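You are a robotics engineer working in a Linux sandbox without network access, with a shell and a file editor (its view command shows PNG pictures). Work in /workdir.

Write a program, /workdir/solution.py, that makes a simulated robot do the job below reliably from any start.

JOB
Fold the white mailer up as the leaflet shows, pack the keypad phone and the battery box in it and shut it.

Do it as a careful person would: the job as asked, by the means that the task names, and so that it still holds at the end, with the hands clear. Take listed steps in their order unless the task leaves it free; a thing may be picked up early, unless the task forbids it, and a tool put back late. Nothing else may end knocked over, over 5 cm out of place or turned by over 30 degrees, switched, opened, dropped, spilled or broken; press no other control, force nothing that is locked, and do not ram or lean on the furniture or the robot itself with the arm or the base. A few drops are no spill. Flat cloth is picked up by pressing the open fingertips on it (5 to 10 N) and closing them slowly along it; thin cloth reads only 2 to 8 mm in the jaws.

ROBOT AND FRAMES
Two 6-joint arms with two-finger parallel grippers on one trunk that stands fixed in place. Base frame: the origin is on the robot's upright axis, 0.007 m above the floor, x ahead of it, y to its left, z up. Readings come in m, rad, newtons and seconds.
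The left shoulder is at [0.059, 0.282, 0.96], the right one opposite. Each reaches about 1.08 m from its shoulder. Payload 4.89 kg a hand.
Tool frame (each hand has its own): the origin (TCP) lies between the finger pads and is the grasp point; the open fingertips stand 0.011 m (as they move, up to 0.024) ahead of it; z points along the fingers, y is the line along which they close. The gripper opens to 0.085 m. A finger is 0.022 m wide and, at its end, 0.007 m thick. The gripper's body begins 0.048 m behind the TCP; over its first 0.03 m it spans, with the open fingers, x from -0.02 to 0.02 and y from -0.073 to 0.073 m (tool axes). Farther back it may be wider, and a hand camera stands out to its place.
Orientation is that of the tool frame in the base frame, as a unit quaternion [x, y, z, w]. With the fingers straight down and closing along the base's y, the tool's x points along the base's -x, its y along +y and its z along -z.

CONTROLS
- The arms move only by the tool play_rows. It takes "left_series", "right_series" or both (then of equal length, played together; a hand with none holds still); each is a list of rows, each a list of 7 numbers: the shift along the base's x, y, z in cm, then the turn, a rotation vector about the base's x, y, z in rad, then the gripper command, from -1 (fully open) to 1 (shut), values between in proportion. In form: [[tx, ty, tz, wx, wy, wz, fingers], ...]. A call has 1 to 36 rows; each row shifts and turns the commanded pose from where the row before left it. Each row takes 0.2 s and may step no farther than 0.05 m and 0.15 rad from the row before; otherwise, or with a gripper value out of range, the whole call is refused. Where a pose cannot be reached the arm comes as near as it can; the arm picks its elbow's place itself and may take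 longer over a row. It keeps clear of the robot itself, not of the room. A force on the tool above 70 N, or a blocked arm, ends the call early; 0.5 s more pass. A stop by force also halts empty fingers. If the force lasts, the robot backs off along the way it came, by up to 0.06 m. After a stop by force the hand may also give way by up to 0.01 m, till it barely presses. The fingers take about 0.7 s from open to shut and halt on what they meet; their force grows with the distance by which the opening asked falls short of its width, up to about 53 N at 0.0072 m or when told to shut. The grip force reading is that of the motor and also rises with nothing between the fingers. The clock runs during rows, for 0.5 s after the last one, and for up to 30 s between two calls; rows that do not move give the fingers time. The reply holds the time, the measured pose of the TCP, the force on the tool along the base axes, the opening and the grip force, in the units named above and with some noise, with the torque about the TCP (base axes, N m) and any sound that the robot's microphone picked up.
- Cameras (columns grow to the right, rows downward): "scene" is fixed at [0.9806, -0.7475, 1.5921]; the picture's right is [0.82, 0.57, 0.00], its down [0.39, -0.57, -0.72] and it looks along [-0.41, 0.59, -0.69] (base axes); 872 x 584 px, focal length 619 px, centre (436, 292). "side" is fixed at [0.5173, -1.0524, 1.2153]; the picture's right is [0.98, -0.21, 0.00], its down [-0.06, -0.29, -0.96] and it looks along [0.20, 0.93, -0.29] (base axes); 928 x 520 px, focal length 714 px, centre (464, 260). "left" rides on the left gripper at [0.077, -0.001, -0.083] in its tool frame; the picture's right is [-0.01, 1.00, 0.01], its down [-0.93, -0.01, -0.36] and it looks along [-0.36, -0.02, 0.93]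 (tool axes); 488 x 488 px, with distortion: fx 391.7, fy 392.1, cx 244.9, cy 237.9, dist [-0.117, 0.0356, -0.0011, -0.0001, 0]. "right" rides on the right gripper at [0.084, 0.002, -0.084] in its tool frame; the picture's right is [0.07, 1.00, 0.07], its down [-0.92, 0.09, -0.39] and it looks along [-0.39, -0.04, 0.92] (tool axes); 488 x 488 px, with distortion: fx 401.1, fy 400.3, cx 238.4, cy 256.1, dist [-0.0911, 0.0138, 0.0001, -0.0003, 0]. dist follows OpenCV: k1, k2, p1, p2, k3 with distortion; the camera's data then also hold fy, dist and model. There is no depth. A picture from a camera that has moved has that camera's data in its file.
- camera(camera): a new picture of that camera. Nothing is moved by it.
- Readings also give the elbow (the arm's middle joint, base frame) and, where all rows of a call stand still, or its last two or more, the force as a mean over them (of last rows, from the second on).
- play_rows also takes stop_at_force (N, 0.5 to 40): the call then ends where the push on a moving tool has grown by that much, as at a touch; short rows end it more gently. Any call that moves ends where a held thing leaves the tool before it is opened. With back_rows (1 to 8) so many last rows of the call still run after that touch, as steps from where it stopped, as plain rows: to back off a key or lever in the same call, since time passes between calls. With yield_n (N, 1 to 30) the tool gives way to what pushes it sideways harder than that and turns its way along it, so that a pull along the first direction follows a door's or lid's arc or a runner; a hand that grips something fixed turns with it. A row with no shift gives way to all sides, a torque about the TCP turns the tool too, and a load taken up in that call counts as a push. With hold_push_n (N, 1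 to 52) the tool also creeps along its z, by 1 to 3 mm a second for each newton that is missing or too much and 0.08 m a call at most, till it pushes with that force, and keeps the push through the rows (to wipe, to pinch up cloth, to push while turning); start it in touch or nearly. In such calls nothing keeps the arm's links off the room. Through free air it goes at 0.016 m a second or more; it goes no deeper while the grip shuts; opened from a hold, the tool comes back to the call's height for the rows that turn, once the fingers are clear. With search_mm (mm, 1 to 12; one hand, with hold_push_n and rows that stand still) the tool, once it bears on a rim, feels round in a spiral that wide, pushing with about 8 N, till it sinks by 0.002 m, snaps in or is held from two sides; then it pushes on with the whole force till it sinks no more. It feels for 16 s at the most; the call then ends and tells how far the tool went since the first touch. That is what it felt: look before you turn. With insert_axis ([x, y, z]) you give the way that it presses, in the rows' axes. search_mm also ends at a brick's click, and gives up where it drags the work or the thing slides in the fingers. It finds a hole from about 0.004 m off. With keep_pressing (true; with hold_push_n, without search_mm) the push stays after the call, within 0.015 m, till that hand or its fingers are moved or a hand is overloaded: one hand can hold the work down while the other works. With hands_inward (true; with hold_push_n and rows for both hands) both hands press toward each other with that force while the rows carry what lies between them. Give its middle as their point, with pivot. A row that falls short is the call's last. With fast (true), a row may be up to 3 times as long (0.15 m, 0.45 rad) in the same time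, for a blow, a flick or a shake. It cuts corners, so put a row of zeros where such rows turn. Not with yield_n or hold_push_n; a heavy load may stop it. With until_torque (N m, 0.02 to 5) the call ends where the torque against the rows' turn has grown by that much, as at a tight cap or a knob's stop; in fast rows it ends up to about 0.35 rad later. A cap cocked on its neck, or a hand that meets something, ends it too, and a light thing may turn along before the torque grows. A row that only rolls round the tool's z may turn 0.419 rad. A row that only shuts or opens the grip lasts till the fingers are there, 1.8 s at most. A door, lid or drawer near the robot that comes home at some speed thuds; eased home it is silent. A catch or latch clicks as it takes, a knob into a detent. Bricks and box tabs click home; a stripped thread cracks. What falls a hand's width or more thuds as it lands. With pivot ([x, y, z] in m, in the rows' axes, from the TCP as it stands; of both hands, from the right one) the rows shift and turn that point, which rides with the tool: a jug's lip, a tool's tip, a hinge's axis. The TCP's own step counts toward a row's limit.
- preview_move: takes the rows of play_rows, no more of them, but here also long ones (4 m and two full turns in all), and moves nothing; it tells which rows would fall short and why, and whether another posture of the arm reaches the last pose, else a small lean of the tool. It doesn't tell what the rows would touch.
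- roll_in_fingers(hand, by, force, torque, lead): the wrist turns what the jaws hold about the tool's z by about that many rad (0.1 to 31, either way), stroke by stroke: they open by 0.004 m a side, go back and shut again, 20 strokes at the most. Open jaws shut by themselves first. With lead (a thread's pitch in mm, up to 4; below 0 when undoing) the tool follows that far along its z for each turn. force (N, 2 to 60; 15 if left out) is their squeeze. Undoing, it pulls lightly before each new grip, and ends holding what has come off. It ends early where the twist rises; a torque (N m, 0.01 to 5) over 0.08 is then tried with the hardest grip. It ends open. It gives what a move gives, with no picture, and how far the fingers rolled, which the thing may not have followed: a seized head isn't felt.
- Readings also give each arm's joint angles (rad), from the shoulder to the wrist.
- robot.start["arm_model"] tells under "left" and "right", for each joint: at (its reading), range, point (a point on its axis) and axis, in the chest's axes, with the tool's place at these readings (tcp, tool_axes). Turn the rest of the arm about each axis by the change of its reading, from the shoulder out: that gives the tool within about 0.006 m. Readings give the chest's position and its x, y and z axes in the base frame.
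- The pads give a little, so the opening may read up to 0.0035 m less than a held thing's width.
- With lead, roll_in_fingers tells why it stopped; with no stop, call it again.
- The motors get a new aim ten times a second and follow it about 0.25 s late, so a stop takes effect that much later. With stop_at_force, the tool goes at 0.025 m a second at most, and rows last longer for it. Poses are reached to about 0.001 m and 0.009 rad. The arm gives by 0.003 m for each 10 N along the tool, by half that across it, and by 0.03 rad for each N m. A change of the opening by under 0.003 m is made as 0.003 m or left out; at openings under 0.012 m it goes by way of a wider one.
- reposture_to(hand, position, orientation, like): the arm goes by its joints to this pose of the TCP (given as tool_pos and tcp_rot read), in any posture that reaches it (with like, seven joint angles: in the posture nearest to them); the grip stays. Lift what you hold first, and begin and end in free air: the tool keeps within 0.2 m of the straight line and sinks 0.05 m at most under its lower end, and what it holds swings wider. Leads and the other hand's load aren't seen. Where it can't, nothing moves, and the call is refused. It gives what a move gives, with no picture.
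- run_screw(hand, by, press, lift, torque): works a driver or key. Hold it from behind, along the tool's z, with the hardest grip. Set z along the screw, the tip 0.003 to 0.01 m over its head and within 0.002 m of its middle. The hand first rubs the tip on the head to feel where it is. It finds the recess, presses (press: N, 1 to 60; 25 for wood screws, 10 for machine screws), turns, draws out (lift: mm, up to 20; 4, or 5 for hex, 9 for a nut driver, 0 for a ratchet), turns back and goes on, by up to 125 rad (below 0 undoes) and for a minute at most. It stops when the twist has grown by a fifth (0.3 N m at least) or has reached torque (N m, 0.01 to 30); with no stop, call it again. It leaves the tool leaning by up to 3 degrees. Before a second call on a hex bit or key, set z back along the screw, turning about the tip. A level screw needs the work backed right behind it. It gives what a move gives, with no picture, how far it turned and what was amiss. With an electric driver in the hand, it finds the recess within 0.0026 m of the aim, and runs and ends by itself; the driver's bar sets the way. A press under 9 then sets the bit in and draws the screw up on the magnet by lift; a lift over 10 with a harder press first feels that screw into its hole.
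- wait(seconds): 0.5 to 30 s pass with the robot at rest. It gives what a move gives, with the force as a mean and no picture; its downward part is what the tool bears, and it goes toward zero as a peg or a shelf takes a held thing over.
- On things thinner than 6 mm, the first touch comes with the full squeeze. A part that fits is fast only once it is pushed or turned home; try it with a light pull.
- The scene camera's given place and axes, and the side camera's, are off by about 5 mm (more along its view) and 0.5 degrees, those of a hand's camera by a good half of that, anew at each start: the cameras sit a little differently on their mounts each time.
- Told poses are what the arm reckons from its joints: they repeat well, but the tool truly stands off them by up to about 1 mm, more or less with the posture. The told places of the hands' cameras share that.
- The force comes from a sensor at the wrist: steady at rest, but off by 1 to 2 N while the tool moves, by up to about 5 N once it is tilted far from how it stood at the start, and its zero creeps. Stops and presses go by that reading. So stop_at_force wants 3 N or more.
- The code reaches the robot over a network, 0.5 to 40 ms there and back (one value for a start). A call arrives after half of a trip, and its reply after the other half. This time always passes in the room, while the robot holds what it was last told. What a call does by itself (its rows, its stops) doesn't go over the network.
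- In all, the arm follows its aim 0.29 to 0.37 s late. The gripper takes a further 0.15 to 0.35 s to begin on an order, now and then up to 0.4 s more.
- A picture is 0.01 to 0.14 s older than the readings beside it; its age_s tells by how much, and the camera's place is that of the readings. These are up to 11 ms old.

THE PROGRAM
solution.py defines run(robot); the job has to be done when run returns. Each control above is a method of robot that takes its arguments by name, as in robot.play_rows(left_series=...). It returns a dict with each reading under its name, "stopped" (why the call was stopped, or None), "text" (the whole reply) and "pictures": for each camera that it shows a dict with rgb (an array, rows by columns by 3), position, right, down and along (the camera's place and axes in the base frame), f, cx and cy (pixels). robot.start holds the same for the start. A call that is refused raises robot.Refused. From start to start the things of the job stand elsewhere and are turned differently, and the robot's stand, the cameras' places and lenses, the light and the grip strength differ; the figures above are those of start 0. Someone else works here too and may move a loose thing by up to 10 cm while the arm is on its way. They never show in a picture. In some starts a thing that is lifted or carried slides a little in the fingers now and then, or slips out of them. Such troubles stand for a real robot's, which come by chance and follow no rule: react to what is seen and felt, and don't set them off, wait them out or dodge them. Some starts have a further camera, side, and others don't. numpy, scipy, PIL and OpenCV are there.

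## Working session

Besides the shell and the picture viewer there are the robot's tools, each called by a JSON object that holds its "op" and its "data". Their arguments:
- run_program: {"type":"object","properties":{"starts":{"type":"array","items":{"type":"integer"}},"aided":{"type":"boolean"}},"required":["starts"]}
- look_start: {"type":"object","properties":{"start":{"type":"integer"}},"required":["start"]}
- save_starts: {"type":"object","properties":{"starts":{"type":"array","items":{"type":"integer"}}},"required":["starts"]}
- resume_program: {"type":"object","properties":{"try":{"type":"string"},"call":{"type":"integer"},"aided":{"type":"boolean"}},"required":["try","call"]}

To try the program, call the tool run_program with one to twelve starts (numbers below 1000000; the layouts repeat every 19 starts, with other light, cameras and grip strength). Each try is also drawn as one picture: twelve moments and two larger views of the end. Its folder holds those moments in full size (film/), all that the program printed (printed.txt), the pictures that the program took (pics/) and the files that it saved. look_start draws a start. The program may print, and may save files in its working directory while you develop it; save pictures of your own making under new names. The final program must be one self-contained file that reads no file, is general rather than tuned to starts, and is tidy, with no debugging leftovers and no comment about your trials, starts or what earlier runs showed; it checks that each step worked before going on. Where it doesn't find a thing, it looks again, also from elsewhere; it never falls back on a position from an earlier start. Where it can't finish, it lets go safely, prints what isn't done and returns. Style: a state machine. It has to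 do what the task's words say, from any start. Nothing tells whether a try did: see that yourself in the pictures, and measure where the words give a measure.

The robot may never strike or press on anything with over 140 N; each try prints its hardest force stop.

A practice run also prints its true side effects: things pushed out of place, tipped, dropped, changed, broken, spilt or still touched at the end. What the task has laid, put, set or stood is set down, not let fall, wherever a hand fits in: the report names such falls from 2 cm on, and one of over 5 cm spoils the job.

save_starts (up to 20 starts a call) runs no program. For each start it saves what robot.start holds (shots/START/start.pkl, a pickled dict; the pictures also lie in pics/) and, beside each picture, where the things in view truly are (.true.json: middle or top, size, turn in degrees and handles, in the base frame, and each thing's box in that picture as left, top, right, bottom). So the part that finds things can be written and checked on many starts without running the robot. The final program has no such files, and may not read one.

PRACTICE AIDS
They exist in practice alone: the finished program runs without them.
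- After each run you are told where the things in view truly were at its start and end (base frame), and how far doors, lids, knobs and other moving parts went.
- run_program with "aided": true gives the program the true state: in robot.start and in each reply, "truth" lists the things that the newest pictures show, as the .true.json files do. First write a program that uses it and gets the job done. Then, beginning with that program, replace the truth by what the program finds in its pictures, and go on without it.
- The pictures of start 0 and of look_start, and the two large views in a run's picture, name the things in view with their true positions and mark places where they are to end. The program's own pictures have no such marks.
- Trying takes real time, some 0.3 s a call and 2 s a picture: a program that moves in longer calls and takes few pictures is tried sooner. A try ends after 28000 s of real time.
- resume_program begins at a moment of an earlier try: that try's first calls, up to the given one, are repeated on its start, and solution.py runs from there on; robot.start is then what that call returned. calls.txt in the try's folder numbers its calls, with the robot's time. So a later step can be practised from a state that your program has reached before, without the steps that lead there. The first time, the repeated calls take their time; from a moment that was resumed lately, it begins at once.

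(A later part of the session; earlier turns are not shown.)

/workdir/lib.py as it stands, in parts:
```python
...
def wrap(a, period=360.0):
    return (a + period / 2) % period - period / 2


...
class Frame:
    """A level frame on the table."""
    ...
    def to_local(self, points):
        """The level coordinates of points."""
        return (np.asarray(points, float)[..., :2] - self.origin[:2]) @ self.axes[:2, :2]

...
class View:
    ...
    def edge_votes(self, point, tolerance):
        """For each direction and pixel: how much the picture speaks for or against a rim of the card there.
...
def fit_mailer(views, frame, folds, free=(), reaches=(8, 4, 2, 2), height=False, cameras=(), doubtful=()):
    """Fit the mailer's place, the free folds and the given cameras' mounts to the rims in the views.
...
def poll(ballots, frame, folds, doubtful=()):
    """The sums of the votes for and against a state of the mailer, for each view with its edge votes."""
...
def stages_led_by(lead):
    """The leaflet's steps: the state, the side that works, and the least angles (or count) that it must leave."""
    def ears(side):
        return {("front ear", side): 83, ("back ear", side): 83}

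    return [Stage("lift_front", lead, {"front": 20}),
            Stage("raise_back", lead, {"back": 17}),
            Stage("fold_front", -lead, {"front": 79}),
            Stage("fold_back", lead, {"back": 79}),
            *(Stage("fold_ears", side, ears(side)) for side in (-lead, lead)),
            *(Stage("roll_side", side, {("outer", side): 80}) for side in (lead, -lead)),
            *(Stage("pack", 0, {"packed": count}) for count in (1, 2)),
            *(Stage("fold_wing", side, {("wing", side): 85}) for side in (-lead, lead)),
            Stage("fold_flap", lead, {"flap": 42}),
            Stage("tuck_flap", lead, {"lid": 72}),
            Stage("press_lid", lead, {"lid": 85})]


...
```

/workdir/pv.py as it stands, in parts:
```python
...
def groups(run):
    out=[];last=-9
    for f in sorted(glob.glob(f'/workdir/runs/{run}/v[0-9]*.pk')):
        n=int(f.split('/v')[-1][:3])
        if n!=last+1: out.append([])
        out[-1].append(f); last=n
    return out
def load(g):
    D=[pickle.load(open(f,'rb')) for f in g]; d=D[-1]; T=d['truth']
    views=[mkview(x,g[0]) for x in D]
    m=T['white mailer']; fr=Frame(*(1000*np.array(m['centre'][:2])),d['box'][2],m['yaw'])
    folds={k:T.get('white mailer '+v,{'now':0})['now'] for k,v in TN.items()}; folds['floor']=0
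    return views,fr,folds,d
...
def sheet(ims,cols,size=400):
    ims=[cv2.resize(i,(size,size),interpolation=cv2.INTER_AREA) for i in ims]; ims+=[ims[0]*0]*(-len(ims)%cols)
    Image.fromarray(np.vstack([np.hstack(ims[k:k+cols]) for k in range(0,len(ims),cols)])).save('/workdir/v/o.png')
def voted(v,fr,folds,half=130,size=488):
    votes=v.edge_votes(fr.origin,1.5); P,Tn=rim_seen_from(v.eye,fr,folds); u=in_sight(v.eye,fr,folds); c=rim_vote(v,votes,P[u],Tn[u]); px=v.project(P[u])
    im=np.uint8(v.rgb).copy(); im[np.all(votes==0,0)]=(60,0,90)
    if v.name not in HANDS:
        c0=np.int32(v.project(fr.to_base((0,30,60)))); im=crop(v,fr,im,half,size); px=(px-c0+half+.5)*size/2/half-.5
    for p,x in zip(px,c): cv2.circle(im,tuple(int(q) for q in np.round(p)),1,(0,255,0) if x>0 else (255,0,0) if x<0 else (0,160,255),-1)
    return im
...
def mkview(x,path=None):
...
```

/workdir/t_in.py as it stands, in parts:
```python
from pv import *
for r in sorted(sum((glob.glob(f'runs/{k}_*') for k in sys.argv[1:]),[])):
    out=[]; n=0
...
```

```bash
cd /workdir && cat src/g_bench.py src/z_dev.py
```

```text
# ---------------------------------------------------------------- skills

CARRY_LIFT = 24.0
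GRIPS = {"phone": (22.0, 1.5), "battery box": (1.8, 0.4)}  # force in newtons, step toward it


class Bench(Poses):
    """What is known of the work, and the looks and moves that several states share."""

    def __init__(self, robot):
        self.rig = Rig(robot)
        super().__init__(Frame(np.mean(UPRIGHT_REACH), 0, self.rig.shoulder_height - 200, FRONT))
        self.table = None
        self.items = {}
        self.packed = set()
        self.pressing = set()
        self.steadying = None
        self.carrying = None

    # ---- moving

    def go(self, hand, *poses, **options):
        self.go_both({hand: poses}, **options)

    def go_both(self, ways, **options):
        if not self.rig.move_hands(ways, **options):
            raise Trouble("a hand did not get through: " + str(self.rig.reading["stopped"] or "out of reach"))
        for hand in ways:
            if self.rig.aim[hand][2] > self.box.origin[2] + 68 and np.linalg.norm(self.rig.force(hand)) < 2.5:
                self.rig.trim(hand)

    def press_on(self, hand, *poses, **options):
        """Follow poses along which card may slip between the fingers.

        The robot takes that for a loss and stops, which also ends the other hand's press; both are taken up again.
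        """
        rig, other, poses = self.rig, OTHER[hand], list(poses)
        press = rig.aim[other]
        for _ in range(6):
            if rig.move(hand, *poses, **options):
                return
            if "left the tool" not in str(rig.reading["stopped"]):
                break
            passed = np.argmin([np.linalg.norm(pose[:3] - rig.aim[hand][:3]) for pose in poses])
            poses = poses[min(passed + 1, len(poses) - 1):]
            if rig.aim[other][2] > press[2] + 5:
                rig.move(other, press, speed=40)
        raise Trouble("a hand did not get through: " + str(rig.reading["stopped"] or "out of reach"))

    def way_to(self, hand, pose, clearance):
        """Up to a height over the table, across, and down to the pose."""
        aim, level = self.rig.aim[hand], self.box.origin[2] + clearance
        return [shifted(aim, z=max(aim[2], level)), shifted(pose, z=max(pose[2], level)), pose]

    def step_aside(self, *sides, clearance=100):
        ways = {HAND_OF_SIDE[side]: self.way_to(HAND_OF_SIDE[side], self.aside(side), clearance) for side in sides}
        self.go_both(ways, still=1)

    def rest(self, *hands):
        """Draw hands back in front of their shoulders."""
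        poses = {hand: np.r_[self.rig.arm_base[hand] + (290, 0), self.rig.shoulder_height + 100, 180, 0, 0, 0]
                 for hand in hands}
        self.go_both({hand: self.way_to(hand, pose, 240) for hand, pose in poses.items()})

    def nearer_side(self, point):
        return min((-1, 1), key=lambda side: np.linalg.norm(point[:2] - self.rig.arm_base[HAND_OF_SIDE[side]]))

    def feel_top(self, hand, pose):
        """Lower the fingertips from a pose until they touch; the height of what they met."""
        if self.rig.move(hand, shifted(pose, (0, 0, -35)), speed=12, stop_at_force=4):
            raise Trouble("the fingers did not find the table")
        return self.rig.pose(hand, pose[6])[2] - sole(pose)

    # ---- looking

    def fixed_views(self):
        return [self.rig.look(camera) for camera in self.rig.cameras if camera not in HANDS]

    def look_at(self, hand, target, distance, turn=0.0, lean=0.0, opening=0.0):
        """Bring a hand's camera over the target and take a picture."""
        heading = self.rig.easy_heading(hand, target) + turn
        pose = np.r_[target, heading, lean * unit(heading), opening]
        for _ in range(40):
            pose[:3] = target + tool_of(pose)[1].apply([0.3 * distance - 80, 0, 107 - 0.95 * distance])
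            if self.rig.stretch(hand, pose) < 0.95:
                break
            pose[4:6] += unit(heading - turn)
        self.go(hand, *self.way_to(hand, pose, 235 if self.folds["back"] > 45 else 100), still=1)
        return self.rig.look(hand)

    def overview(self, hand, target):
        """A wide picture of the table round the target, or as near it as the arm easily gets."""
        out = target[:2] - self.rig.arm_base[hand]
        near = self.rig.arm_base[hand] + np.clip(np.hypot(*out), 480, 780) * unit(bearing(out))
        self.rest(OTHER[hand])
        return self.look_at(hand, np.r_[near, target[2]], 520, lean=12, opening=85)

    def view_table(self, side, depth=220):
        """A wide picture of the table to one side of the mailer."""
        edge = self.table.edges[0]
        target = edge.to_base((edge.to_local(self.box.origin)[0] + side * 330, depth, 0))
        return self.overview(HAND_OF_SIDE[side], target)

    def note_items(self, views):
        """Note where the views first show each thing to pack; returns the names of those seen."""
        seen = {}
        for name, view in itertools.product(ITEM_LENGTHS, views):
            item = name not in seen and find_item(view, name, self.box.origin[2], self.table)
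            if item:
                seen[name] = item
        self.items.update(seen)
        return set(seen)

    def locate(self, name):
        """Find a thing where it was last seen or, failing that, anywhere on the table."""
        def looks():
            if name in self.items:
                spot = self.items[name].frame.origin
                yield [self.look_at(HAND_OF_SIDE[self.choose_grasp(self.items[name])[0]], spot, 370, opening=85)]
            for hand in HANDS:
                yield [self.overview(hand, self.box.origin)]
            for depth, side in itertools.product((120, 360), (-1, 1)):
                yield [self.view_table(side, depth), *self.fixed_views()]

        if not any(name in self.note_items(views) for views in looks()):
            raise Trouble(f"the {name} is not to be seen")
        return self.items[name]

    def observe(self, *free):
        """Bring the mailer's place, the named folds and its contents up to date; returns how far it has moved."""
        views = [self.rig.look(hand) for hand in HANDS if self.rig.aim[hand][2] > self.box.origin[2] + 65]
        box, folds, support = follow_mailer(views + self.fixed_views(), self.box, self.folds, free)
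        if support < 0.62:
            raise Trouble("the mailer is not to be seen")
        moved = np.linalg.norm(box.origin - self.box.origin) + 2 * abs(wrap(box.yaw - self.box.yaw))
        self.box, self.folds = box, folds
        if self.is_rolled(-1, 1):
            self.packed |= {name for name in ITEM_LENGTHS for view in views if lies_inside(view, name, box)}
        return moved

    # ---- holding the mailer

    def bear_down(self, side, touch, force, clearance, swerve=0.0):
        """Go past the pose of first touch until the arm's give makes the force; then trim it and ease the sideways load."""
        rig, hand = self.rig, HAND_OF_SIDE[side]
        above = shifted(touch, self.box.axes @ (side * swerve, 0, 35))
        self.go(hand, *self.way_to(hand, above, clearance), still=2)
        wanted = rig.force(hand) + (0, 0, force)
        self.pressing.add(side)
        self.steadying = side
        self.go(hand, shifted(touch, (0, 0, 12)), shifted(touch, (0, 0, -force / 2.3)), speed=40, still=2)
        self.go(hand, shifted(rig.aim[hand], np.clip((0.28, 0.28, 0.4) * (rig.force(hand) - wanted), -6, 6)))

    def hold(self, side, x, y, lean=22, force=33, turn=0, clearance=90):
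        """Press the flat card onto the table with one hand's shut fingertips."""
        pose = self.box.pose((side * x, y, CARD), FRONT + side * turn, (side * lean, 0))
        pose = self.rig.within_reach(HAND_OF_SIDE[side], pose)
        self.bear_down(side, shifted(pose, (0, 0, sole(pose))), force, clearance)

    def hold_floor(self, side):
        """Press the floor panel flat against the weight of the lid, unless that hand does so already."""
        if side not in self.pressing:
            self.hold(side, 40, 18, force=38, clearance=140)
            self.folds["floor"] = 0

    def hold_rim(self, side):
        """Press the box onto the table by the top of a side wall, unless that hand does so already."""
        if side not in self.pressing:
            pose = self.box.pose((side * (SIDE_X + 5), -15, RIM_Z), FRONT + side * 90, (side * 17, 0))
            self.bear_down(side, pose, 33, 110, swerve=12)

    def let_go(self, side):
        """Unload a hand, if it presses, along the way in which it is loaded, and lift it."""
        if side in self.pressing:
            self.pressing.remove(side)
            hand = HAND_OF_SIDE[side]
            unloaded = np.r_[self.rig.pose(hand, 0)[:3], self.rig.aim[hand][3:]]
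            self.go(hand, unloaded, shifted(unloaded, (0, 0, 12)), speed=50)

    def grip_front(self, side):
        """Take the front wall by its upper edge, however it leans, and keep it upright."""
        hand, out = HAND_OF_SIDE[side], WALL_H * cos(self.folds["front"])

        def at(y, z, opening):
            return self.box.pose((side * 45, -WALL_Y - y, z), FRONT + side * 90, (side * 12, 0), opening)

        self.steadying = side
        self.go(hand, *self.way_to(hand, at(out - 4, 75, 32), 80), still=1)
        self.go(hand, at(out - 4, 38, 32), at(4, 30, 32), at(0, 30, 14), at(0, 30, 0), speed=80, still=3)

    def release(self, side, opening=30, lift=50):
        """Open the fingers that grip a wall, and draw them off it."""
        hand = HAND_OF_SIDE[side]
        self.press_on(hand, shifted(self.rig.aim[hand], opening=opening), still=2)
        self.press_on(hand, shifted(self.rig.aim[hand], (0, 0, lift)), speed=120)

    def grip_flap(self, side, depth):
        hand, angles = HAND_OF_SIDE[side], (self.folds["lid"], self.folds["flap"])
        self.go(hand, *self.way_to(hand, self.astride_flap(side, -20, 36, *angles), 235), still=1)
        self.go(hand, *(self.astride_flap(side, depth, opening, *angles) for opening in (20, 0)), speed=100, still=3)

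    def release_flap(self, side, depth):
        hand = HAND_OF_SIDE[side]
        self.press_on(hand, shifted(self.rig.aim[hand], opening=26), still=2)
        self.press_on(hand, shifted(self.rig.aim[hand], back=depth + 25))
        self.step_aside(side, clearance=240)

    def square_back_wall(self, side):
        """Push the back wall upright from behind, by a wing of the lid."""
        def at(x, y):
            return self.box.pose((side * x, y, 122), FRONT, (side * 40, 0))

        hand = HAND_OF_SIDE[side]
        behind = WALL_Y + 32 + 145 * cos(min(self.folds["back"], 80)) - 80 * sin(min(self.folds["lid"], 0))
        self.go(hand, at(180, behind))
        self.go(hand, at(108, behind), at(108, 54), speed=90, still=6)
        self.go(hand, at(108, behind), at(190, behind))

    def bend_lid_back(self, side):
        """Bend the lid so that it stays leaning back, out of the packing hand's way."""
        hand = HAND_OF_SIDE[side]
        way = [self.before_lid(side, angle) for angle in range(-12, 49, 12)]
        self.go(hand, shifted(way[0], self.box.axes @ (0, -40, 0)), still=2)
        self.go(hand, *way, speed=90, still=10)
        self.go(hand, *way[::-1], self.aside(side))
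        self.folds["lid"] = -20

    # ---- carrying things

    def way_in(self, side, item):
        """The points, in the mailer's frame, by which a side's hand brings a thing round the lid to the box."""
        x, y = self.box.to_local(item.frame.origin)
        if y > 0:
            return [(side * 200, min(y, 280)), (side * 200, 0)]
        return [min(np.hypot(x, y), 190) * unit(bearing((x, y)))]

    def choose_grasp(self, item):
        """The side, the heading and the lean along the thing with which its long sides are best reached."""
        def awkwardness(grasp):
            side, heading, lean = grasp
            hand, pose = HAND_OF_SIDE[side], item.frame.pose((0, 0, 4), heading, (lean, 0))
            strain = abs(self.rig.stretch(hand, pose) - 0.6)
            twist = abs(wrap(pose[3] - self.rig.easy_heading(hand, pose)))
            across = -side * self.box.to_local(pose)[0] if self.is_rolled(-1, 1) else side * pose[1]
            gate = self.box.to_base((*self.way_in(side, item)[-1], 0))
            over_floor = self.is_rolled(-1, 1) and self.table.depth(gate) < 0
            return 180 * max(strain - 0.375, 0) + 0.2 * abs(lean) + twist / 2000 + (across + 250 * over_floor) / 800

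        return min(itertools.product((-1, 1), (RIGHT, LEFT), range(-36, 37, 3)), key=awkwardness)

    def over_item(self, grasp, frame, height, opening):
        side, heading, lean = grasp
        pose = self.rig.within_reach(HAND_OF_SIDE[side], frame.pose((0, 0, 4), heading, (lean, 0), opening))
        return shifted(pose, z=frame.origin[2] + max(height, sole(pose) + 2))

    def grip_gently(self, hand, name):
        """Shut the fingers a little farther each time, until they hold the thing as hard as it safely bears.

        They make no small steps, so each time they begin from a wider opening.
        """
        (force, step), width = GRIPS[name], self.items[name].width
        for opening in np.arange(width + 1, width - 10 - force / 2, -step):
            for slack in (step + 3.8, 0):
                self.rig.move(hand, shifted(self.rig.aim[hand], opening=opening + slack), still=1)
            if self.rig.squeeze(hand) > force:
                return
        raise Trouble("there was nothing between the fingers")

    def off_centre(self, hand, name):
        """From between the fingertips to the middle of the thing there, along its length."""
        aim = self.rig.aim[hand]
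        under = Frame(*aim[:2], aim[2] - 4, aim[3])
        return under.axes[:, 0] * (reach_of(self.rig.look(hand), name, under) - self.items[name].length / 2)

    def pick(self, name, grasp):
        """Take a thing by its long sides and lift it just clear of what else lies on the table."""
        hand = HAND_OF_SIDE[grasp[0]]
        clearance = 235 if self.is_rolled(-1, 1) else 100
        for _ in range(3):
            aimed_at = self.items[name].frame
            self.go(hand, *self.way_to(hand, self.over_item(grasp, aimed_at, 90, 85), clearance), still=1)
            self.note_items([self.rig.look(hand)])
            item, clearance = self.items[name], 90
            if np.linalg.norm(item.frame.origin - aimed_at.origin) < 12:
                break
        opening = min(85, item.width + 22)
        self.go(hand, self.over_item(grasp, item.frame, 32, opening))
        self.go(hand, self.over_item(grasp, item.frame, 4, opening), speed=25, stop_at_force=8)
        if np.linalg.norm(self.off_centre(hand, name)) > 16:
            raise Trouble(f"the {name} has been moved")
        self.grip_gently(hand, name)
        self.carrying = hand
        self.carry(shifted(self.rig.aim[hand], (0, 0, CARRY_LIFT)), speed=60)

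    def carry(self, *poses, **options):
        self.go(self.carrying, *poses, **options)
        if self.rig.squeeze(self.carrying) < 0.4:
            raise Trouble("the thing has slipped out of the fingers")

    def set_down(self, lowest):
        """Lower the carried thing until it rests, or to a height over the table, and open the fingers a little."""
        rig, hand, self.carrying = self.rig, self.carrying, None
        rig.move(hand, shifted(rig.aim[hand], z=self.box.origin[2] + lowest), speed=20, stop_at_force=4)
        self.press_on(hand, shifted(rig.aim[hand], (0, 0, 1), opening=min(85, rig.opening(hand) + 7)), still=2)
        self.go(hand, shifted(rig.aim[hand], (0, 0, 70)))

    def shift_item(self, name, taken):
        """Put a thing where an upright hand reaches it and it is clear of the taken points."""
        side, *_ = grasp = self.choose_grasp(self.items[name])
        hand = HAND_OF_SIDE[side]
        self.rest(OTHER[hand])
        self.pick(name, grasp)
        item, held = self.items[name], self.rig.aim[hand]
        others = [other for key, other in self.items.items() if key != name and key not in self.packed]
        spot = free_spot(item, others, taken, self.table, self.rig.arm_base, side)
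        turned = Frame(*spot.origin, spot.yaw - item.frame.yaw)
        self.carry(turned.pose((0, 0, held[2] - spot.origin[2]), held[3], held[4:6], held[6]))
        self.set_down(1)
        self.rest(hand)
        item.frame = spot

    def withdraw(self):
        """Set down what is carried, let go of the card and draw back, last with the hand that steadies the mailer."""
        rig = self.rig
        for side in sorted((-1, 1), key=lambda side: side == self.steadying):
            hand = HAND_OF_SIDE[side]
            with contextlib.suppress(Trouble):
                self.let_go(side)
                if hand == self.carrying:
                    self.set_down(1)
                elif rig.opening(hand) > CARD / 2:
                    self.press_on(hand, shifted(rig.aim[hand], opening=min(85, rig.opening(hand) + 14)), still=2)
                if rig.aim[hand][2] < self.box.origin[2] + 190:
                    self.press_on(hand, shifted(rig.aim[hand], back=70), speed=80, still=2)
            rig.resync(hand, rig.aim[hand][6])
import sys, pickle, time
np.set_printoptions(suppress=True, precision=1, linewidth=200)
SHORT={'front wall':'F','back wall':'B','lid':'L','tuck flap':'T','left front ear':'lfe','right front ear':'rfe','left back ear':'lbe','right back ear':'rbe','left outer wall':'lo','right outer wall':'ro','left wall top':'lt','right wall top':'rt','left inner wall':'li','right inner wall':'ri','left lid wing':'lw','right lid wing':'rw'}
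class Spy:
    def __init__(s,robot):
        s.r=robot; s.start=robot.start; s.Refused=robot.Refused; s.n=0; s.T={}; s.fresh={}; s.take(robot.start); s.frame=None; s.job=None; s.shown={}
    def take(s,r):
        s.fresh={t['name']:t for t in r.get('truth',[])}; s.T.update(s.fresh)
    def __getattr__(s,name):
        def call(**kw):
            r=getattr(s.r,name)(**kw); s.n+=1; s.take(r)
            if name=='camera' and getattr(s.job,'box',None):
                j=s.job; c=kw['camera']
                pickle.dump(dict(camera=c,picture=r['pictures'][c],mount=j.rig.cameras[c].mount.copy(),colours=(j.rig.cameras[c].top,j.rig.cameras[c].card),truth=dict(s.T),box=(*j.box.origin,j.box.yaw),folds=dict(j.folds),state=j.state,aim=dict(j.rig.aim)),open(f'v{s.n:03d}_{c}.pk','wb'))
            return r
        return call
    def true_frame(s,z=None):
        m=s.T['white mailer']; return Frame(*(1000*np.array(m['centre'][:2])),1000*m['foot_top_z'][0] if z is None else z,m['yaw'])
    def angle(s,k): return s.T['white mailer '+[a for a,b in SHORT.items() if b==k][0]]['now']
    def log(s,rig,hands,tag):
        r=rig.reading; fr=getattr(s.job,'box',None) or s.frame or Frame(0,0,0,0); out=f"#{s.n} t{r['t']:.0f} {tag}"
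        f3=lambda v,d=1:','.join(f'{x:.{d}f}' for x in v)
        for h in HANDS:
            F=rig.force(h)@fr.axes
            if h in hands:
                p=rig.pose(h,rig.aim[h][6]); out+=f" {h[0].upper()}({f3((p[:3]-fr.origin)@fr.axes,0)}) e({f3((p-rig.aim[h])[:3]@fr.axes,0)}) F({f3(F,0)})"+(f" w{rig.opening(h):.0f}" if rig.opening(h)>1 else '')+(f" [{rig.aim[h][6]:.1f}>{rig.opening(h):.1f}/{r[h+'_grasp_force']:.1f}]" if tag in('grip_gently','carry','set_down') else '')
            elif np.linalg.norm(F)>4: out+=f" {h[0]}F({f3(F,0)})"
        if 'white mailer' in s.fresh:
            m=s.T['white mailer']; b=f"box({f3((1000*np.array(m['centre'])-fr.origin)@fr.axes,0)} {wrap(m['yaw']-fr.yaw):.0f}/{m['tilt']})"
            if s.shown.get('box')!=b: out+=' '+b
            s.shown['box']=b
        for k,v in SHORT.items():
            t=s.fresh.get('white mailer '+k)
            if t and abs(t['now']-s.shown.get(v,0))>0.5: out+=f" {v}={t['now']:.0f}"; s.shown[v]=t['now']
        t=s.T.get('leaflet')
        if t:
            lf=Frame(*(1000*np.array(t['centre'][:2])),1000*t['foot_top_z'][0],t['yaw']); k=f"LEAF({f3(lf.origin[:2],0)} {lf.yaw:.0f})"
            if s.shown.get('leaf')!=k: print('>',k,s.n)
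            s.shown['leaf']=k; g=lf.to_base([(x,-96+193*u,265*u) for x in range(-210,211,15) for u in np.linspace(0,1,20)])
            for h in hands:
                p=rig.pose(h); R=tool_of(p)[1]
                d=min(np.linalg.norm(g-p[:3]-R.apply(q[:3]),axis=1).min()-q[3] for q in((0,0,0,12),(0,0,-85,60),(80,0,-125,28),(0,0,-150,45),(0,0,-210,42),(0,0,-266,55)))
                if d<110: out+=f' near{d:.0f}'
        extra=[('touch' if 'as much as was asked' in l else l[:160]) for l in r['text'].split('\n') if not l.startswith(('left_','right_','chest','t:','left joints allow','right joints allow','stops so far'))]
        print(out.replace('-0,','0,').replace('-0)','0)'),*extra)
def spy_on():
    move=Rig.move_hands; wait=Rig.wait
    def caller():
        f=sys._getframe(2)
        while f.f_code.co_name in('move','move_hands','go','go_both','both','press_on'): f=f.f_back
        return f.f_code.co_name
    def move_hands(rig,ways,**kw):
        ok=move(rig,ways,**kw)
        if not globals().get('QUIET'): rig.robot.log(rig,ways,caller())
        return ok
    def wait2(rig,t):
        wait(rig,t); rig.robot.log(rig,(),'wait')
    Rig.move_hands=move_hands; Rig.wait=wait2
    obs=Bench.observe; note=Bench.note_items; fm=follow_mailer; ps=plan_slide; last={}
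    def fm2(*a):
        t=time.process_time(); r=fm(*a); last.update(s=r[2],t=time.process_time()-t); return r
    def ps2(*a):
        r=ps(*a); g=r[1][-1][1][-1] if r[1] else a[0]
        print('> plan',a[0].origin,round(wrap(a[0].yaw)),r[0],[('d' if c is None else 'c')+str(len(fr)) for c,fr in r[1]],g.origin[:2].round(),round(wrap(g.yaw))); return r
    globals().update(follow_mailer=fm2,plan_slide=ps2)
    def obs2(job,*free):
        try: return obs(job,*free)
        finally:
            spy=job.rig.robot; out=f"> obs sup {last['s']:.2f} {last['t']:.1f}s"
            if 'white mailer' in spy.T:
                tf=spy.true_frame(); out+=f" err {tf.to_local(job.box.origin)} {wrap(job.box.yaw-tf.yaw):.1f}"
            for k in free:
                if k in job.folds:
                    t=spy.T.get('white mailer '+TN.get(k,''),{}).get('now'); out+=f" {SHORT.get(TN.get(k),k)}={job.folds[k]:.0f}"+('' if t is None else f"/{t:.0f}"+'!!'*bool(abs(t-job.folds[k])>8))
                    if 'trust' in CONF and t is not None and abs(t-job.folds[k])>8: job.folds[k]=t
            print(out,*job.packed)
    def note2(job,views):
        r=note(job,views); out='  items'
        for n in r:
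            it=job.items[n]; t=job.rig.robot.T.get({'phone':'keypad phone'}.get(n,n)); out+=f" {n[:5]} {it.frame.origin[:2].round()} {it.length:.0f}x{it.width:.0f}"
            if t: out+=f" err {it.frame.to_local(1000*np.array(t['centre'])).round()} {wrap(it.frame.yaw-t['yaw'],90):.0f}"
        print(out); return r
    oc=Bench.off_centre
    def oc2(job,hand,n):
        r=oc(job,hand,n); u=np.r_[unit(job.rig.aim[hand][3]),0]; t=job.rig.robot.T.get({'phone':'keypad phone'}.get(n,n))
        print(f'> off {n[:5]} {r@u:.0f}',f"true {(1000*np.array(t['centre'])-job.rig.aim[hand][:3])@u:.0f} tilt {t['tilt']}" if t else '',f'lean {job.rig.aim[hand][4:6]@u[:2]:.0f}'); return r
    Bench.off_centre=oc2; Bench.observe=obs2; Bench.note_items=note2
TN={'front':'front wall','back':'back wall','lid':'lid','flap':'tuck flap'}
for _s,_n in((-1,'left'),(1,'right')):
    for _k,_v in(('front ear','front ear'),('back ear','back ear'),('outer','outer wall'),('top','wall top'),('inner','inner wall'),('wing','lid wing')): TN[_k,_s]=_n+' '+_v
def load_job(spy):
    if 'load' in CONF:
        import glob
        import os
        def get(x):
            t,n=x.split(':'); return Unpick(open(max(glob.glob(f'/workdir/runs/{t}/s{int(n):03d}_*.pkl'),key=os.path.getmtime),'rb')).load(),n
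        d,n=min(map(get,CONF['load'].split(',')),key=lambda g:abs(g[0]['rig'].reading['t']-spy.start['t']))
        job=Job.__new__(Job); job.__dict__=d; job.rig.robot=spy; spy.n=int(CONF.get('n',n))
        if abs(job.rig.reading['t']-spy.start['t'])>3:
            job.rig.reading=spy.start
            for h in HANDS: job.rig.resync(h,job.rig.opening(h))
    else: job=Job(spy)
    spy.job=job; return job
class Pick(pickle.Pickler):
    def persistent_id(s,o): return o.__name__ if isinstance(o,type) and o.__name__ in('Rig','Frame','View','Chart','Table','Item','Stage','Camera') else None
class Unpick(pickle.Unpickler):
    def persistent_load(s,n): return globals()[n]
def save_job(spy,job):
    job.rig.robot=None
    with open(f's{spy.n:03d}_{job.state}.pkl','wb') as f: Pick(f).dump(job.__dict__)
    job.rig.robot=spy
def run(robot):
    sys.stdout=open('log.txt','w',buffering=1); t0=time.time(); print('begin',time.strftime('%X'))
    spy=Spy(robot); spy_on()
    try:
        if 'exp' in CONF:
            exec(open('/workdir/'+CONF['exp']).read(),globals()); experiment(spy)
        else:
            job=load_job(spy)
            if 'state' in CONF: job.state=CONF['state']
            while job.state and job.state!=CONF.get('until'):
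                print('==',job.state,spy.n); job.advance(); save_job(spy,job)
    except Exception:
        import traceback; print(' < '.join(f'{f.name}:{f.lineno}' for f in traceback.extract_tb(sys.exc_info()[2])[::-1]),repr(sys.exc_info()[1])[:300])
    print('real',round(time.time()-t0),time.strftime('%X'))
```

```bash
cd /workdir && cat pv.py && cat src/f_poses.py && cat build.py ed.py sm
```

```text
"""helpers for saved looks"""
from lib import *
import pickle,glob,sys
from PIL import Image
np.set_printoptions(suppress=True,precision=1,linewidth=200)
TN={'front':'front wall','back':'back wall','lid':'lid','flap':'tuck flap'}
for s,n in((-1,'left'),(1,'right')):
    for k,v in(('front ear','front ear'),('back ear','back ear'),('outer','outer wall'),('top','wall top'),('inner','inner wall'),('wing','lid wing')): TN[k,s]=n+' '+v
def groups(run):
    out=[];last=-9
    for f in sorted(glob.glob(f'/workdir/runs/{run}/v[0-9]*.pk')):
        n=int(f.split('/v')[-1][:3])
        if n!=last+1: out.append([])
        out[-1].append(f); last=n
    return out
def load(g):
    D=[pickle.load(open(f,'rb')) for f in g]; d=D[-1]; T=d['truth']
    views=[mkview(x,g[0]) for x in D]
    m=T['white mailer']; fr=Frame(*(1000*np.array(m['centre'][:2])),d['box'][2],m['yaw'])
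    folds={k:T.get('white mailer '+v,{'now':0})['now'] for k,v in TN.items()}; folds['floor']=0
    return views,fr,folds,d
def overlay(v,fr,folds,col=(255,0,0),im=None):
    im=np.uint8(v.rgb).copy() if im is None else im; P=rim_seen_from(v.eye,fr,folds)[0]; px=v.project(P)
    for p in np.int32(np.round(px[v.shows(px)&in_sight(v.eye,fr,folds)])): im[p[1],p[0]]=col
    return im
def crop(v,fr,im,half=110,size=488):
    c=np.int32(v.project(fr.to_base((0,30,60)))); im=np.pad(im,((300,300),(300,300),(0,0)))
    return cv2.resize(im[c[1]+300-half:c[1]+300+half,c[0]+300-half:c[0]+300+half],(size,size))
def sheet(ims,cols,size=400):
    ims=[cv2.resize(i,(size,size),interpolation=cv2.INTER_AREA) for i in ims]; ims+=[ims[0]*0]*(-len(ims)%cols)
    Image.fromarray(np.vstack([np.hstack(ims[k:k+cols]) for k in range(0,len(ims),cols)])).save('/workdir/v/o.png')
def voted(v,fr,folds,half=130,size=488):
    votes=v.edge_votes(fr.origin,1.5); P,Tn=rim_seen_from(v.eye,fr,folds); u=in_sight(v.eye,fr,folds); c=rim_vote(v,votes,P[u],Tn[u]); px=v.project(P[u])
    im=np.uint8(v.rgb).copy(); im[np.all(votes==0,0)]=(60,0,90)
    if v.name not in HANDS:
        c0=np.int32(v.project(fr.to_base((0,30,60)))); im=crop(v,fr,im,half,size); px=(px-c0+half+.5)*size/2/half-.5
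    for p,x in zip(px,c): cv2.circle(im,tuple(int(q) for q in np.round(p)),1,(0,255,0) if x>0 else (255,0,0) if x<0 else (0,160,255),-1)
    return im
def group_at(run,n): return [g for g in groups(run) if any(f'/v{int(n):03d}' in f for f in g)][0]

_C={}
def mkview(x,path=None):
    c=Camera(); c.mount=x['mount']; v=View(c,x['picture']); v.name=x['camera']
    if 'colours' in x: c.top,c.card=x['colours']
    elif path:
        st=path.split('/')[-2].split('_')[1]
        if (st,v.name) not in _C:
            for f in sorted(glob.glob(f'/workdir/runs/*_{st}/v0[01]*_{v.name}.pk')):
                y=pickle.load(open(f,'rb'))
                if y['state']=='survey' and 'white mailer' in y['truth']:
                    m=y['truth']['white mailer']; w=mkview(y); w.learn_colours(Frame(*(1000*np.array(m['centre'][:2])),1000*m['foot_top_z'][0],m['yaw'])); _C[st,v.name]=w.camera.top,w.camera.card; break
        c.top,c.card=_C[st,v.name]
    return v


# ---------------------------------------------------------------- hand poses at the mailer
# A side is -1 for the mailer's left, which the left hand works, and 1 for its right.

class Poses:
    """Where the fingertips go for each fold, given the mailer's frame and the angles of its folds."""

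    def __init__(self, box):
        self.box = box
        self.folds = dict.fromkeys(PANELS, 0.0)

    def is_rolled(self, *sides):
        return all(self.folds["outer", side] > 80 for side in sides)

    def aside(self, side):
        """Where a hand waits beside the mailer, with its camera on it."""
        tip = (side * 200, -40, 270) if self.is_rolled(-1, 1) else (side * 180, -70, 200)
        return self.box.pose(tip, FRONT, (side * 32, -8))

    def pitched(self, pose, y, z, angle):
        """A pose turned toward the front about a line that runs along the mailer's x."""
        tcp, rot = tool_of(pose)
        pivot = self.box.to_base((0, y, z))
        turn = Rotation.from_rotvec(angle * self.box.axes[:, 0], degrees=True)
        return pose_of(pivot + turn.apply(tcp - pivot), turn * rot, pose[6])

    def at_front_edge(self, side, angle, squeeze, drop):
        """The shut fingers against the cut edge of the front wall, pushed toward its crease.

        Their tips reach below the edge by the drop; higher up the fingers are thicker.
        """
        y, z = (WALL_Y, CARD / 2) + (WALL_H - squeeze) * unit(angle) + CARD / 2 * unit(angle - 90)
        return self.box.pose((side * 26, -y - (11 if drop > 4 else 5), z - drop), FRONT + side * 90)

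    def pushing(self, out, across, hinge, angle, radius, lean=0.0, side_lean=0.0):
        """The pose in which the shut fingertips' corner lies against the outside of a panel folded to an angle.

        Flat, the panel runs from its hinge (distance, height) in the direction out.
        """
        corner = hinge + radius * unit(angle) + (CARD / 2 + 3) * unit(angle - 90)
        reach, height = corner - 3 * unit(90 - lean) + 8 * unit(-lean)
        sideways = np.abs(unit(out + 90))
        return self.box.pose((*(reach * unit(out) + across * sideways), height), FRONT if out == BACK else out,
                             lean * unit(out) + side_lean * sideways)

    def under_flap(self, side, angle):
        """Fingertips hooked under the side of the tuck flap, with lid and back wall raised to an angle."""
        y, z = (WALL_Y, 6) + 185 * unit(angle) + np.interp(angle, [0, 90, 130], [0, 12, 6]) * unit(angle - 90)
        x, lean = np.interp(angle, [10, 50, 120], [66, 55, 20]), np.interp(angle, [60, 120], [52, 15])
        return self.box.pose((side * x, y, z), FRONT, (side * lean, np.interp(angle, [50, 80, 120], [0, 10, 0])))

    def behind_ear(self, wall, side, angle):
        """The pose in which the shut fingertips touch the foot of an ear that is folded to an angle."""
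        if wall == "front":
            end, radius = -1, 36
            lean = np.interp(angle, [0, 60, 110, 160], [10, 25, 25, 15]), np.interp(angle, [0, 160], [-14, 8])
        else:
            end, radius = 1, np.interp(angle, [20, 90], [42, 36])
            lean = np.interp(angle, [20, 110, 160], [42, 28, 15]), np.interp(angle, [0, 90, 160], [0, -10, -16])
        normal = unit(angle - 90)
        x, y = (EAR_X, -WALL_Y) + radius * unit(angle) + (4.5 + np.abs(normal) @ (5, 8)) * normal
        pose = self.box.pose((side * x, -end * y, CARD + 3), FRONT, (side * lean[0], lean[1]))
        return shifted(pose, (0, 0, sole(pose)))

    def behind_side(self, side, angle):
        """Shut fingertips against the far end of a side's panels, which rise to 90 degrees and then bend over."""
        lean = np.interp(angle, [15, 50, 110, 170], [0, 20, 15, 5])
        if angle <= 90:
            point = (SIDE_X, CARD / 2) + 111 * unit(angle)
        else:
            point = (SIDE_X, CARD / 2 + WALL_H) + np.interp(angle, [90, 170], [52, 48]) * unit(angle)
        x, z = point + np.interp(angle, [0, 60, 90, 135, 170], [18, 13, 10, 8, 7]) * unit(angle - 90)
        y = np.interp(angle, [14, 35, 90], [-48, -38, 10])
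        return self.box.pose((side * x, y, z), FRONT, (side * lean, np.interp(angle, [30, 80], [-40, -35])))

    def astride_side(self, side, angle, slack):
        """One finger outside a side's outer wall, the other on its inner wall, which hangs in by an angle.

        Toward the end the inner finger draws upward, which helps the tabs over the floor.
        """
        lean, radius = np.interp(angle, [-10, 10, 60, 85], [4, 8, 8, 0]), np.interp(angle, [10, 55, 90], [42, 46, 33])
        inner = (SIDE_X - TOP_W, CARD / 2 + WALL_H) - radius * unit(angle) + CARD / 2 * unit(angle + 90)
        opening = (SIDE_X + CARD / 2 + slack - inner[0]) / cos(lean)
        x, z = inner + opening / 2 * unit(-lean)
        return self.box.pose((side * x, 12, z + 5), FRONT, (side * lean, -35), opening)

    def before_lid(self, side, angle):
        """Shut fingertips against the inside of the lid, which leans back from upright by an angle."""
        return self.pushing(FRONT, side * 20, (-WALL_Y - 2, WALL_H + CARD / 2), 90 + angle, 88, 20 - 0.4 * angle, side * 8)

    def swung(self, pose, lid, flap=0.0):
        """A pose given for the upright lid and flap, as it goes along when they fold by these angles."""
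        return self.pitched(self.pitched(pose, WALL_Y, RIM_Z + LID_L, flap), WALL_Y, RIM_Z, lid)

    def astride_flap(self, side, depth, opening, lid, flap=0.0):
        """Fingers over the flap's end by a depth."""
        pose = self.box.pose((side * 38, WALL_Y, RIM_Z + LID_L + FLAP_L - depth), FRONT + side * 90, (side * 8, 0), opening)
        return self.swung(pose, lid, flap)

    def behind_wing(self, side, angle, lid):
        """Shut fingertips against a wing of the lid that is folded to an angle."""
        lean = np.interp(angle, [20, 110, 160], [35, 28, 15]), np.interp(angle, [0, 90, 160], [0, -10, -16])
        normal = unit(angle - 90)
        x, y = (WING_X, -WALL_Y) + 37 * unit(angle) + (4.5 + np.abs(normal) @ (5, 8)) * normal
        return self.swung(self.box.pose((side * x, -y, RIM_Z + 58), FRONT, (side * lean[0], lean[1])), lid)

    def astride_lid(self, side, lid, flap, lean, slack=0.0, widest=70.0):
        """The front fingertip on the outside of the flap, the back one a slack behind the lid."""
        crease = (WALL_Y, RIM_Z) + LID_L * unit(90 + lid)
        front = crease + 34 * unit(90 + lid + flap) + (CARD / 2 + 5 * max(cos(lid + flap - lean), 0)) * unit(lid + flap)
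        opening = min(widest, (CARD / 2 + slack - (front - crease) @ unit(lid)) / cos(lean - lid))
        y, z = front + opening / 2 * unit(lean)
        return self.box.pose((0, y, z), FRONT + side * 90, (side * 3, -lean), opening)

    def on_lid(self, side, lid, distance, opening, lean):
        """The back fingertip on the outside of the lid, at a distance from its hinge."""
        touch = (WALL_Y, RIM_Z) + distance * unit(90 + lid) + CARD / 2 * unit(lid)
        y, z = touch + (5 if opening == 0 else -opening / 2) * unit(lean)
        return self.box.pose((0, y, z), FRONT + side * 90, (side * 3, -lean), opening)
import sys,glob
parts=sorted(glob.glob('/workdir/src/[a-y]_*.py'))
code=''.join(open(p).read() for p in parts)
open('/workdir/lib.py','w').write(code)
if len(sys.argv)>1 and sys.argv[1]=='final':
    open('/workdir/solution.py','w').write(code)
elif len(sys.argv)>1:
    conf=dict(a.split('=',1) for a in sys.argv[2:])
    open('/workdir/solution.py','w').write(code+'\nCONF='+repr(conf)+'\n'+open('/workdir/src/z_dev.py').read())
def sub(f,a,b,n=1):
    p='/workdir/src/'+[x for x in __import__('os').listdir('/workdir/src') if x.startswith(f+'_')][0]
    s=open(p).read(); assert a in s,('missing',a[:60]); assert n!=1 or s.count(a)==1,('many',a[:60]); open(p,'w').write(s.replace(a,b))
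def put(f,code):
    """replace (or append) the methods/functions given in code"""
    import re
    p='/workdir/src/'+[x for x in __import__('os').listdir('/workdir/src') if x.startswith(f+'_')][0]
    s=open(p).read(); code=code.strip('\n')+'\n'; ind=re.match(' *',code).group()
    for blk in re.split(r'\n+(?=%sdef )'%ind,code):
        blk=blk.rstrip('\n')+'\n'; name=re.match(r' *def (\w+)',blk).group(1)
        m=re.search(r'^%sdef %s\(.*\n(?:(?:%s .*)?\n)*'%(ind,name,ind),s,re.M)
        if m:
            old=m.group(); s=s[:m.start()]+blk+old[len(old.rstrip('\n'))+1:]+s[m.end():]
        else: s=s.rstrip('\n')+('\n\n' if ind else '\n\n\n')+blk
    open(p,'w').write(s)
#!/bin/bash
# summary of the last n runs (or named ones)
if [[ "$1" == *_* ]]; then L=$(for x in "$@"; do ls -d /workdir/runs/$x; done); else L=$(ls -d /workdir/runs/*|tail -${1:-1}); fi
for d in $L; do echo; echo "#### $(basename $d)"; grep -v '^#\|^  items\|^== check\|^begin\|^== plan' $d/log.txt | cut -c1-200 | tr '\n' ' ' | sed 's/== /\n/g; s/> obs sup/|/g; s/  */ /g; s/ [0-9.]*s err//g'; done
```

```bash
cd /workdir && cat src/e_plan.py
```

```text
# ---------------------------------------------------------------- where to work
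# Two shut fingertips in opposite inner corners cage the flat blank, so that it follows the hands.
# Where only one hand reaches it, that hand drags it by its middle.

CAGE_CORNER = np.array([145.0, 66.5])
CAGES = [np.array(signs) for signs in ((1, 1), (1, -1), (-1, 1), (-1, -1))]
BLANK_MIDDLE = 0.0, 60.0
UPRIGHT_REACH = 340.0, 890.0
TRUNK_FRONT = 160.0
ELBOW_ROOM = np.vstack([OUTLINE[::5], [(side * x, y) for side in (-1, 1) for x, y in (
    (20, -170), (60, -170), (170, -115), (215, -115), (215, -80), (170, 90), (210, 90))]])


def covered(room, frames):
    """Points all over the table's area that a room round the mailer covers at these frames."""
    return np.vstack([frame.origin[:2] + share * room @ frame.axes[:2, :2].T
                      for frame in frames for share in (0.25, 0.5, 0.75, 1)])


def distance_to_segment(points, a, b):
    run = b - a
    share = np.clip(((points - a) * run).sum(-1) / (run * run).sum(-1), 0, 1)
    return np.linalg.norm(points - a - share[..., None] * run, axis=-1)


def shortfall(values, least):
    """The squares by which values fall short of a bound, summed over the last axis."""
    return (np.maximum(least - values, 0) ** 2).sum(-1)


class Places:
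    """An array of places for the mailer on the table, and how well they suit the arms."""

    def __init__(self, x, y, yaw, table, arm_base):
        self.x, self.y, self.yaw = (np.asarray(values)[..., None] for values in (x, y, yaw))
        self.table, self.arm_base = table, arm_base

    def points(self, local):
        x, y = np.transpose(local)
        c, s = cos(self.yaw), sin(self.yaw)
        return np.stack([self.x + c * x - s * y, self.y + s * x + c * y], -1)

    def span(self, side, local):
        return np.linalg.norm(self.points(local) - self.arm_base[HAND_OF_SIDE[side]], axis=-1)

    def depth(self, local):
        return self.table.depth(self.points(local))

    def crowding(self, local, distance):
        """How much too near the points come to a thing, given the function for the distance from it."""
        return shortfall(distance(self.points(local)).min(-1, keepdims=True), 25)

    def strain(self, lead):
        """How awkward the folding is, with the hand on the lead side raising the lid."""
        askew = np.abs(wrap(self.yaw[..., 0] - FRONT))
        pressed = [(x, y) for x in (-SIDE_X, SIDE_X) for y in (-WALL_Y, WALL_Y)] + [(lead * 26, -125), (-lead * 135, -12)]
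        strain = (askew / 4) ** 2 + (askew / 9) ** 6 + shortfall(self.depth(pressed), 42) / 3
        strain += shortfall(-self.span(lead, [(lead * 250, 236)]), -850) / 20
        strain += self.crowding([(lead * x, 250) for x in (150, 200, 250, 300)], self.table.room_at) / 4
        for side in (-1, 1):
            far_wrists, near_wrists = [(side * 75, 177)], [(side * 205, -254), (side * 80, -300)]
            strain += shortfall(-self.span(side, far_wrists), -825) / 20 + shortfall(self.span(side, near_wrists), 335) / 12
            strain += shortfall(self.points([(side * 60, -320)])[..., 0], TRUNK_FRONT + 30)
        return strain

    def can_cage(self, cage):
        tips = {side: self.points([side * cage * CAGE_CORNER])[..., 0, :] for side in (-1, 1)}
        able = tips[-1][..., 1] > tips[1][..., 1] - 100
        for side, hand in HAND_OF_SIDE.items():
            span = np.linalg.norm(tips[side] - self.arm_base[hand], axis=-1)
            able &= (span > UPRIGHT_REACH[0]) & (span < UPRIGHT_REACH[1]) & (self.table.depth(tips[side]) > 22)
            able &= distance_to_segment(tips[-side], self.arm_base[hand], tips[side]) > 210
        return able

    def can_drag(self):
        return np.minimum(*(self.span(side, [BLANK_MIDDLE]) for side in (-1, 1)))[..., 0] < UPRIGHT_REACH[1] + 60


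def plan_slide(blank, table, items, movable, arm_base):
    """The cheapest way to a good working place: the movable things to be cleared off it, and its legs.

    A leg is a cage, given by the signs of the right hand's corner (None for a drag), and a list of frames.
    """
    axes = [start + step * np.arange(min(0, (low - start) // step), max(0, (high - start) // step) + 1)
            for start, step, low, high in ((blank.origin[0], 20, 380, 860), (blank.origin[1], 20, -400, 400),
                                           (blank.yaw, 7.5, blank.yaw, blank.yaw + 355))]
    grid = np.meshgrid(*axes, indexing="ij")
    places = Places(*grid, table, arm_base)
    grips = [*CAGES, None]
    node = np.arange((len(grips) + 1) * grid[0].size).reshape(-1, *grid[0].shape)
    free = node[-1]
    first = free[tuple(np.abs(axis - start).argmin() for axis, start in zip(axes, (*blank.origin[:2], blank.yaw)))]

    links = []
    for layer, cage in zip(node, grips):
        able = (places.can_drag() if cage is None else places.can_cage(cage))
        links.append((layer[able], free[able], np.zeros(able.sum())))
        for axis in range(2 if cage is None else 3):
            both = able & np.roll(able, 1, axis) & ((axis == 2) | (np.indices(able.shape)[axis] > 0))
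            links.append((layer[both], np.roll(layer, 1, axis)[both], np.full(both.sum(), 8 if cage is None else 1)))
    tails, heads, lengths = map(np.concatenate, zip(*links))

    things = {None: table.room_at, **{name: item.distance for name, item in items.items()}}
    passing = {name: places.crowding(OUTLINE[::5], distance) / 4 for name, distance in things.items()}
    staying = {name: places.crowding(ELBOW_ROOM, distance) for name, distance in things.items()}
    passing[None] += 1 + shortfall(places.depth([BLANK_MIDDLE]), 80) / 100
    staying[None] = 6 * staying[None] + np.minimum(places.strain(-1), places.strain(1))
    plans = []
    for cleared in itertools.chain(*(itertools.combinations(movable, count) for count in range(len(movable) + 1))):
        toll, stay = (sum(costs[name] for name in costs if name not in cleared).ravel() for costs in (passing, staying))
        tolls = lengths * (toll[tails % free.size] + toll[heads % free.size]) / 2 + 25 * (lengths == 0)
        graph = sparse.csr_matrix((tolls, (tails, heads)), shape=(node.size, node.size))
        cost, before = sparse.csgraph.dijkstra(graph, False, first, return_predecessors=True)
        total = cost[free.ravel()] + stay + 100 * len(cleared)
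        plans.append((total.min(), cleared, free.flat[total.argmin()], before))
    _, cleared, at, before = min(plans, key=lambda plan: plan[0])

    path = []
    while at >= 0:
        layer, *cell = np.unravel_index(at, node.shape)
        x, y, yaw = (axis[k] for axis, k in zip(axes, cell))
        path.insert(0, (layer, Frame(x, y, blank.origin[2], yaw)))
        at = before[at]
    return cleared, [(grips[layer], [frame for _, frame in steps])
                     for layer, steps in itertools.groupby(path, lambda step: step[0]) if layer < len(grips)]


def free_spot(item, others, taken, table, arm_base, side):
    """The nearest place for a thing that a side's hand carries: in easy reach, and well clear of all else."""
    steps = np.arange(-900, 901, 18)
    dx, dy, turn = (axis.ravel() for axis in np.meshgrid(steps, steps, (-70, -35, 0, 35, 70)))
    x, y, z = item.frame.origin
    places = Places(x + dx, y + dy, item.frame.yaw + turn, table, arm_base)
    rim = places.points([(a * item.length / 2, b * item.width / 2) for a in (-1, 0, 1) for b in (-1, 1)])
    way = (x, y) + np.linspace(0, 1, 8)[:, None] * np.c_[dx, dy][:, None]
    crowding = (shortfall(cKDTree(taken).query(rim)[0], 40) + sum(shortfall(other.distance(rim), 45) for other in others)
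                + shortfall(table.room_at(rim), 70) + shortfall(table.room_at(rim), 170) / 40
                + shortfall(table.room_at(way), 90) + shortfall(table.depth(rim), 35))
    span, other_span = (places.span(arm, [(0, 0)]) for arm in (side, -side))
    near, far = UPRIGHT_REACH[0], UPRIGHT_REACH[1] - 20
    farthest = max(far, np.hypot(*((x, y) - arm_base[HAND_OF_SIDE[side]])))
    strain = shortfall(span, near) + shortfall(-span, -farthest) + shortfall(-np.minimum(span, other_span), -far)
    best = np.argmin(4 * (crowding + strain) + np.hypot(dx, dy) + np.abs(turn))
    return Frame(x + dx[best], y + dy[best], z, item.frame.yaw + turn[best])
```

```bash
cd /workdir && cat > t_lid.py <<'EOF'
from pv import *
import lib
for r in sorted(sum((glob.glob(f'runs/{k}_*') for k in sys.argv[1:]),[])):
    out=[]
    for g in groups(r[5:]):
        if len(g)<2: continue
        D=[pickle.load(open(f,'rb')) for f in g[-1:]]; d=D[-1]
        if d['state'] not in('press_lid',): continue
        D=[pickle.load(open(f,'rb')) for f in g]
        vs=[mkview(x) for x in D][:3]; fr=Frame(*d['box'])
        f0={**d['folds'],'flap':88,'lid':91}
        fr=fit_mailer(vs,fr,f0,reaches=(10,5,2),doubtful=['lid'])[0]
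        B={v:v.edge_votes(fr.origin,1.5) for v in vs}
        A=np.arange(60,93,1.5)
        for mode in ('tie','doubt'):
            P=np.array([poll(B,fr,{**f0,'lid':a,'flap':181-a},() if mode=='tie' else ['flap']).sum(0) for a in A])
            out.append(mode+' '+'/'.join('%.0f'%A[np.argmax(P@(1,w)-0.05*abs(A-91))] for w in (1,2,3)))
    print(r[5:],*out)
EOF
python3 build.py && time python3 t_lid.py 053 063
```

```text
053_start0 tie 90/90/90 doubt 92/92/92
053_start10 tie 90/90/90 doubt 92/92/92
053_start14 tie 90/90/90 doubt 92/92/92
053_start16 tie 82/82/86 doubt 82/84/84
053_start2 tie 90/90/90 doubt 92/92/92
053_start5 tie 84/84/87 doubt 84/84/84
053_start7 tie 90/90/90 doubt 92/92/92
053_start8 tie 82/86/86 doubt 82/82/84
063_start1 tie 90/90/92 doubt 92/92/92
063_start10 tie 90/90/90 doubt 92/92/92
063_start11 tie 90/90/90 doubt 92/92/92
063_start12
063_start13 tie 90/90/90 doubt 90/90/90
063_start15 tie 90/90/90 doubt 92/92/92
063_start17 tie 90/90/90 doubt 92/92/92
063_start18 tie 90/90/90 doubt 92/92/92
063_start3 tie 84/84/84 doubt 84/84/84
063_start4 tie 90/90/90 doubt 92/92/92
063_start6 tie 82/82/86 doubt 82/84/84
063_start9 tie 82/86/86 doubt 84/86/86
real	0m22.838s
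user	0m19.832s
sys	0m2.082s
```

```bash
cd /workdir && cat > t_lid2.py <<'EOF'
from pv import *
ims=[]
for r in sys.argv[1:]:
    for g in groups(r):
        if len(g)<2: continue
        d=pickle.load(open(g[-1],'rb'))
        if d['state'] not in('press_lid',): continue
        D=[pickle.load(open(f,'rb')) for f in g]
        vs=[mkview(x) for x in D][:3]; fr=Frame(*d['box'])
        f0={**d['folds'],'flap':88,'lid':91}
        fr=fit_mailer(vs,fr,f0,reaches=(10,5,2),doubtful=['lid'])[0]
        m=d['truth']['white mailer']; tf=Frame(*(1000*np.array(m['centre'][:2])),d['box'][2],m['yaw']); print(tf.to_local(fr.origin),wrap(fr.yaw-tf.yaw),tf.to_local(d['box'][:3]),{k:round(v) for k,v in f0.items()})
        for a in (91,82):
            for v in vs: ims.append(voted(v,fr,{**f0,'lid':a,'flap':181-a}))
sheet(ims,3,488)
EOF
python3 t_lid2.py 063_start3
```

```text
[-0.2  0. ] 0.38291277175221694 [-0.4 -0.3] {'floor': 0, 'front': 90, 'back': 90, 'lid': 91, 'flap': 88, ('front ear', -1): 91, ('back ear', -1): 91, ('outer', -1): 89, ('top', -1): 90, ('inner', -1): 90, ('wing', -1): 96, ('front ear', 1): 92, ('back ear', 1): 92, ('outer', 1): 90, ('top', 1): 90, ('inner', 1): 90, ('wing', 1): 94}
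```

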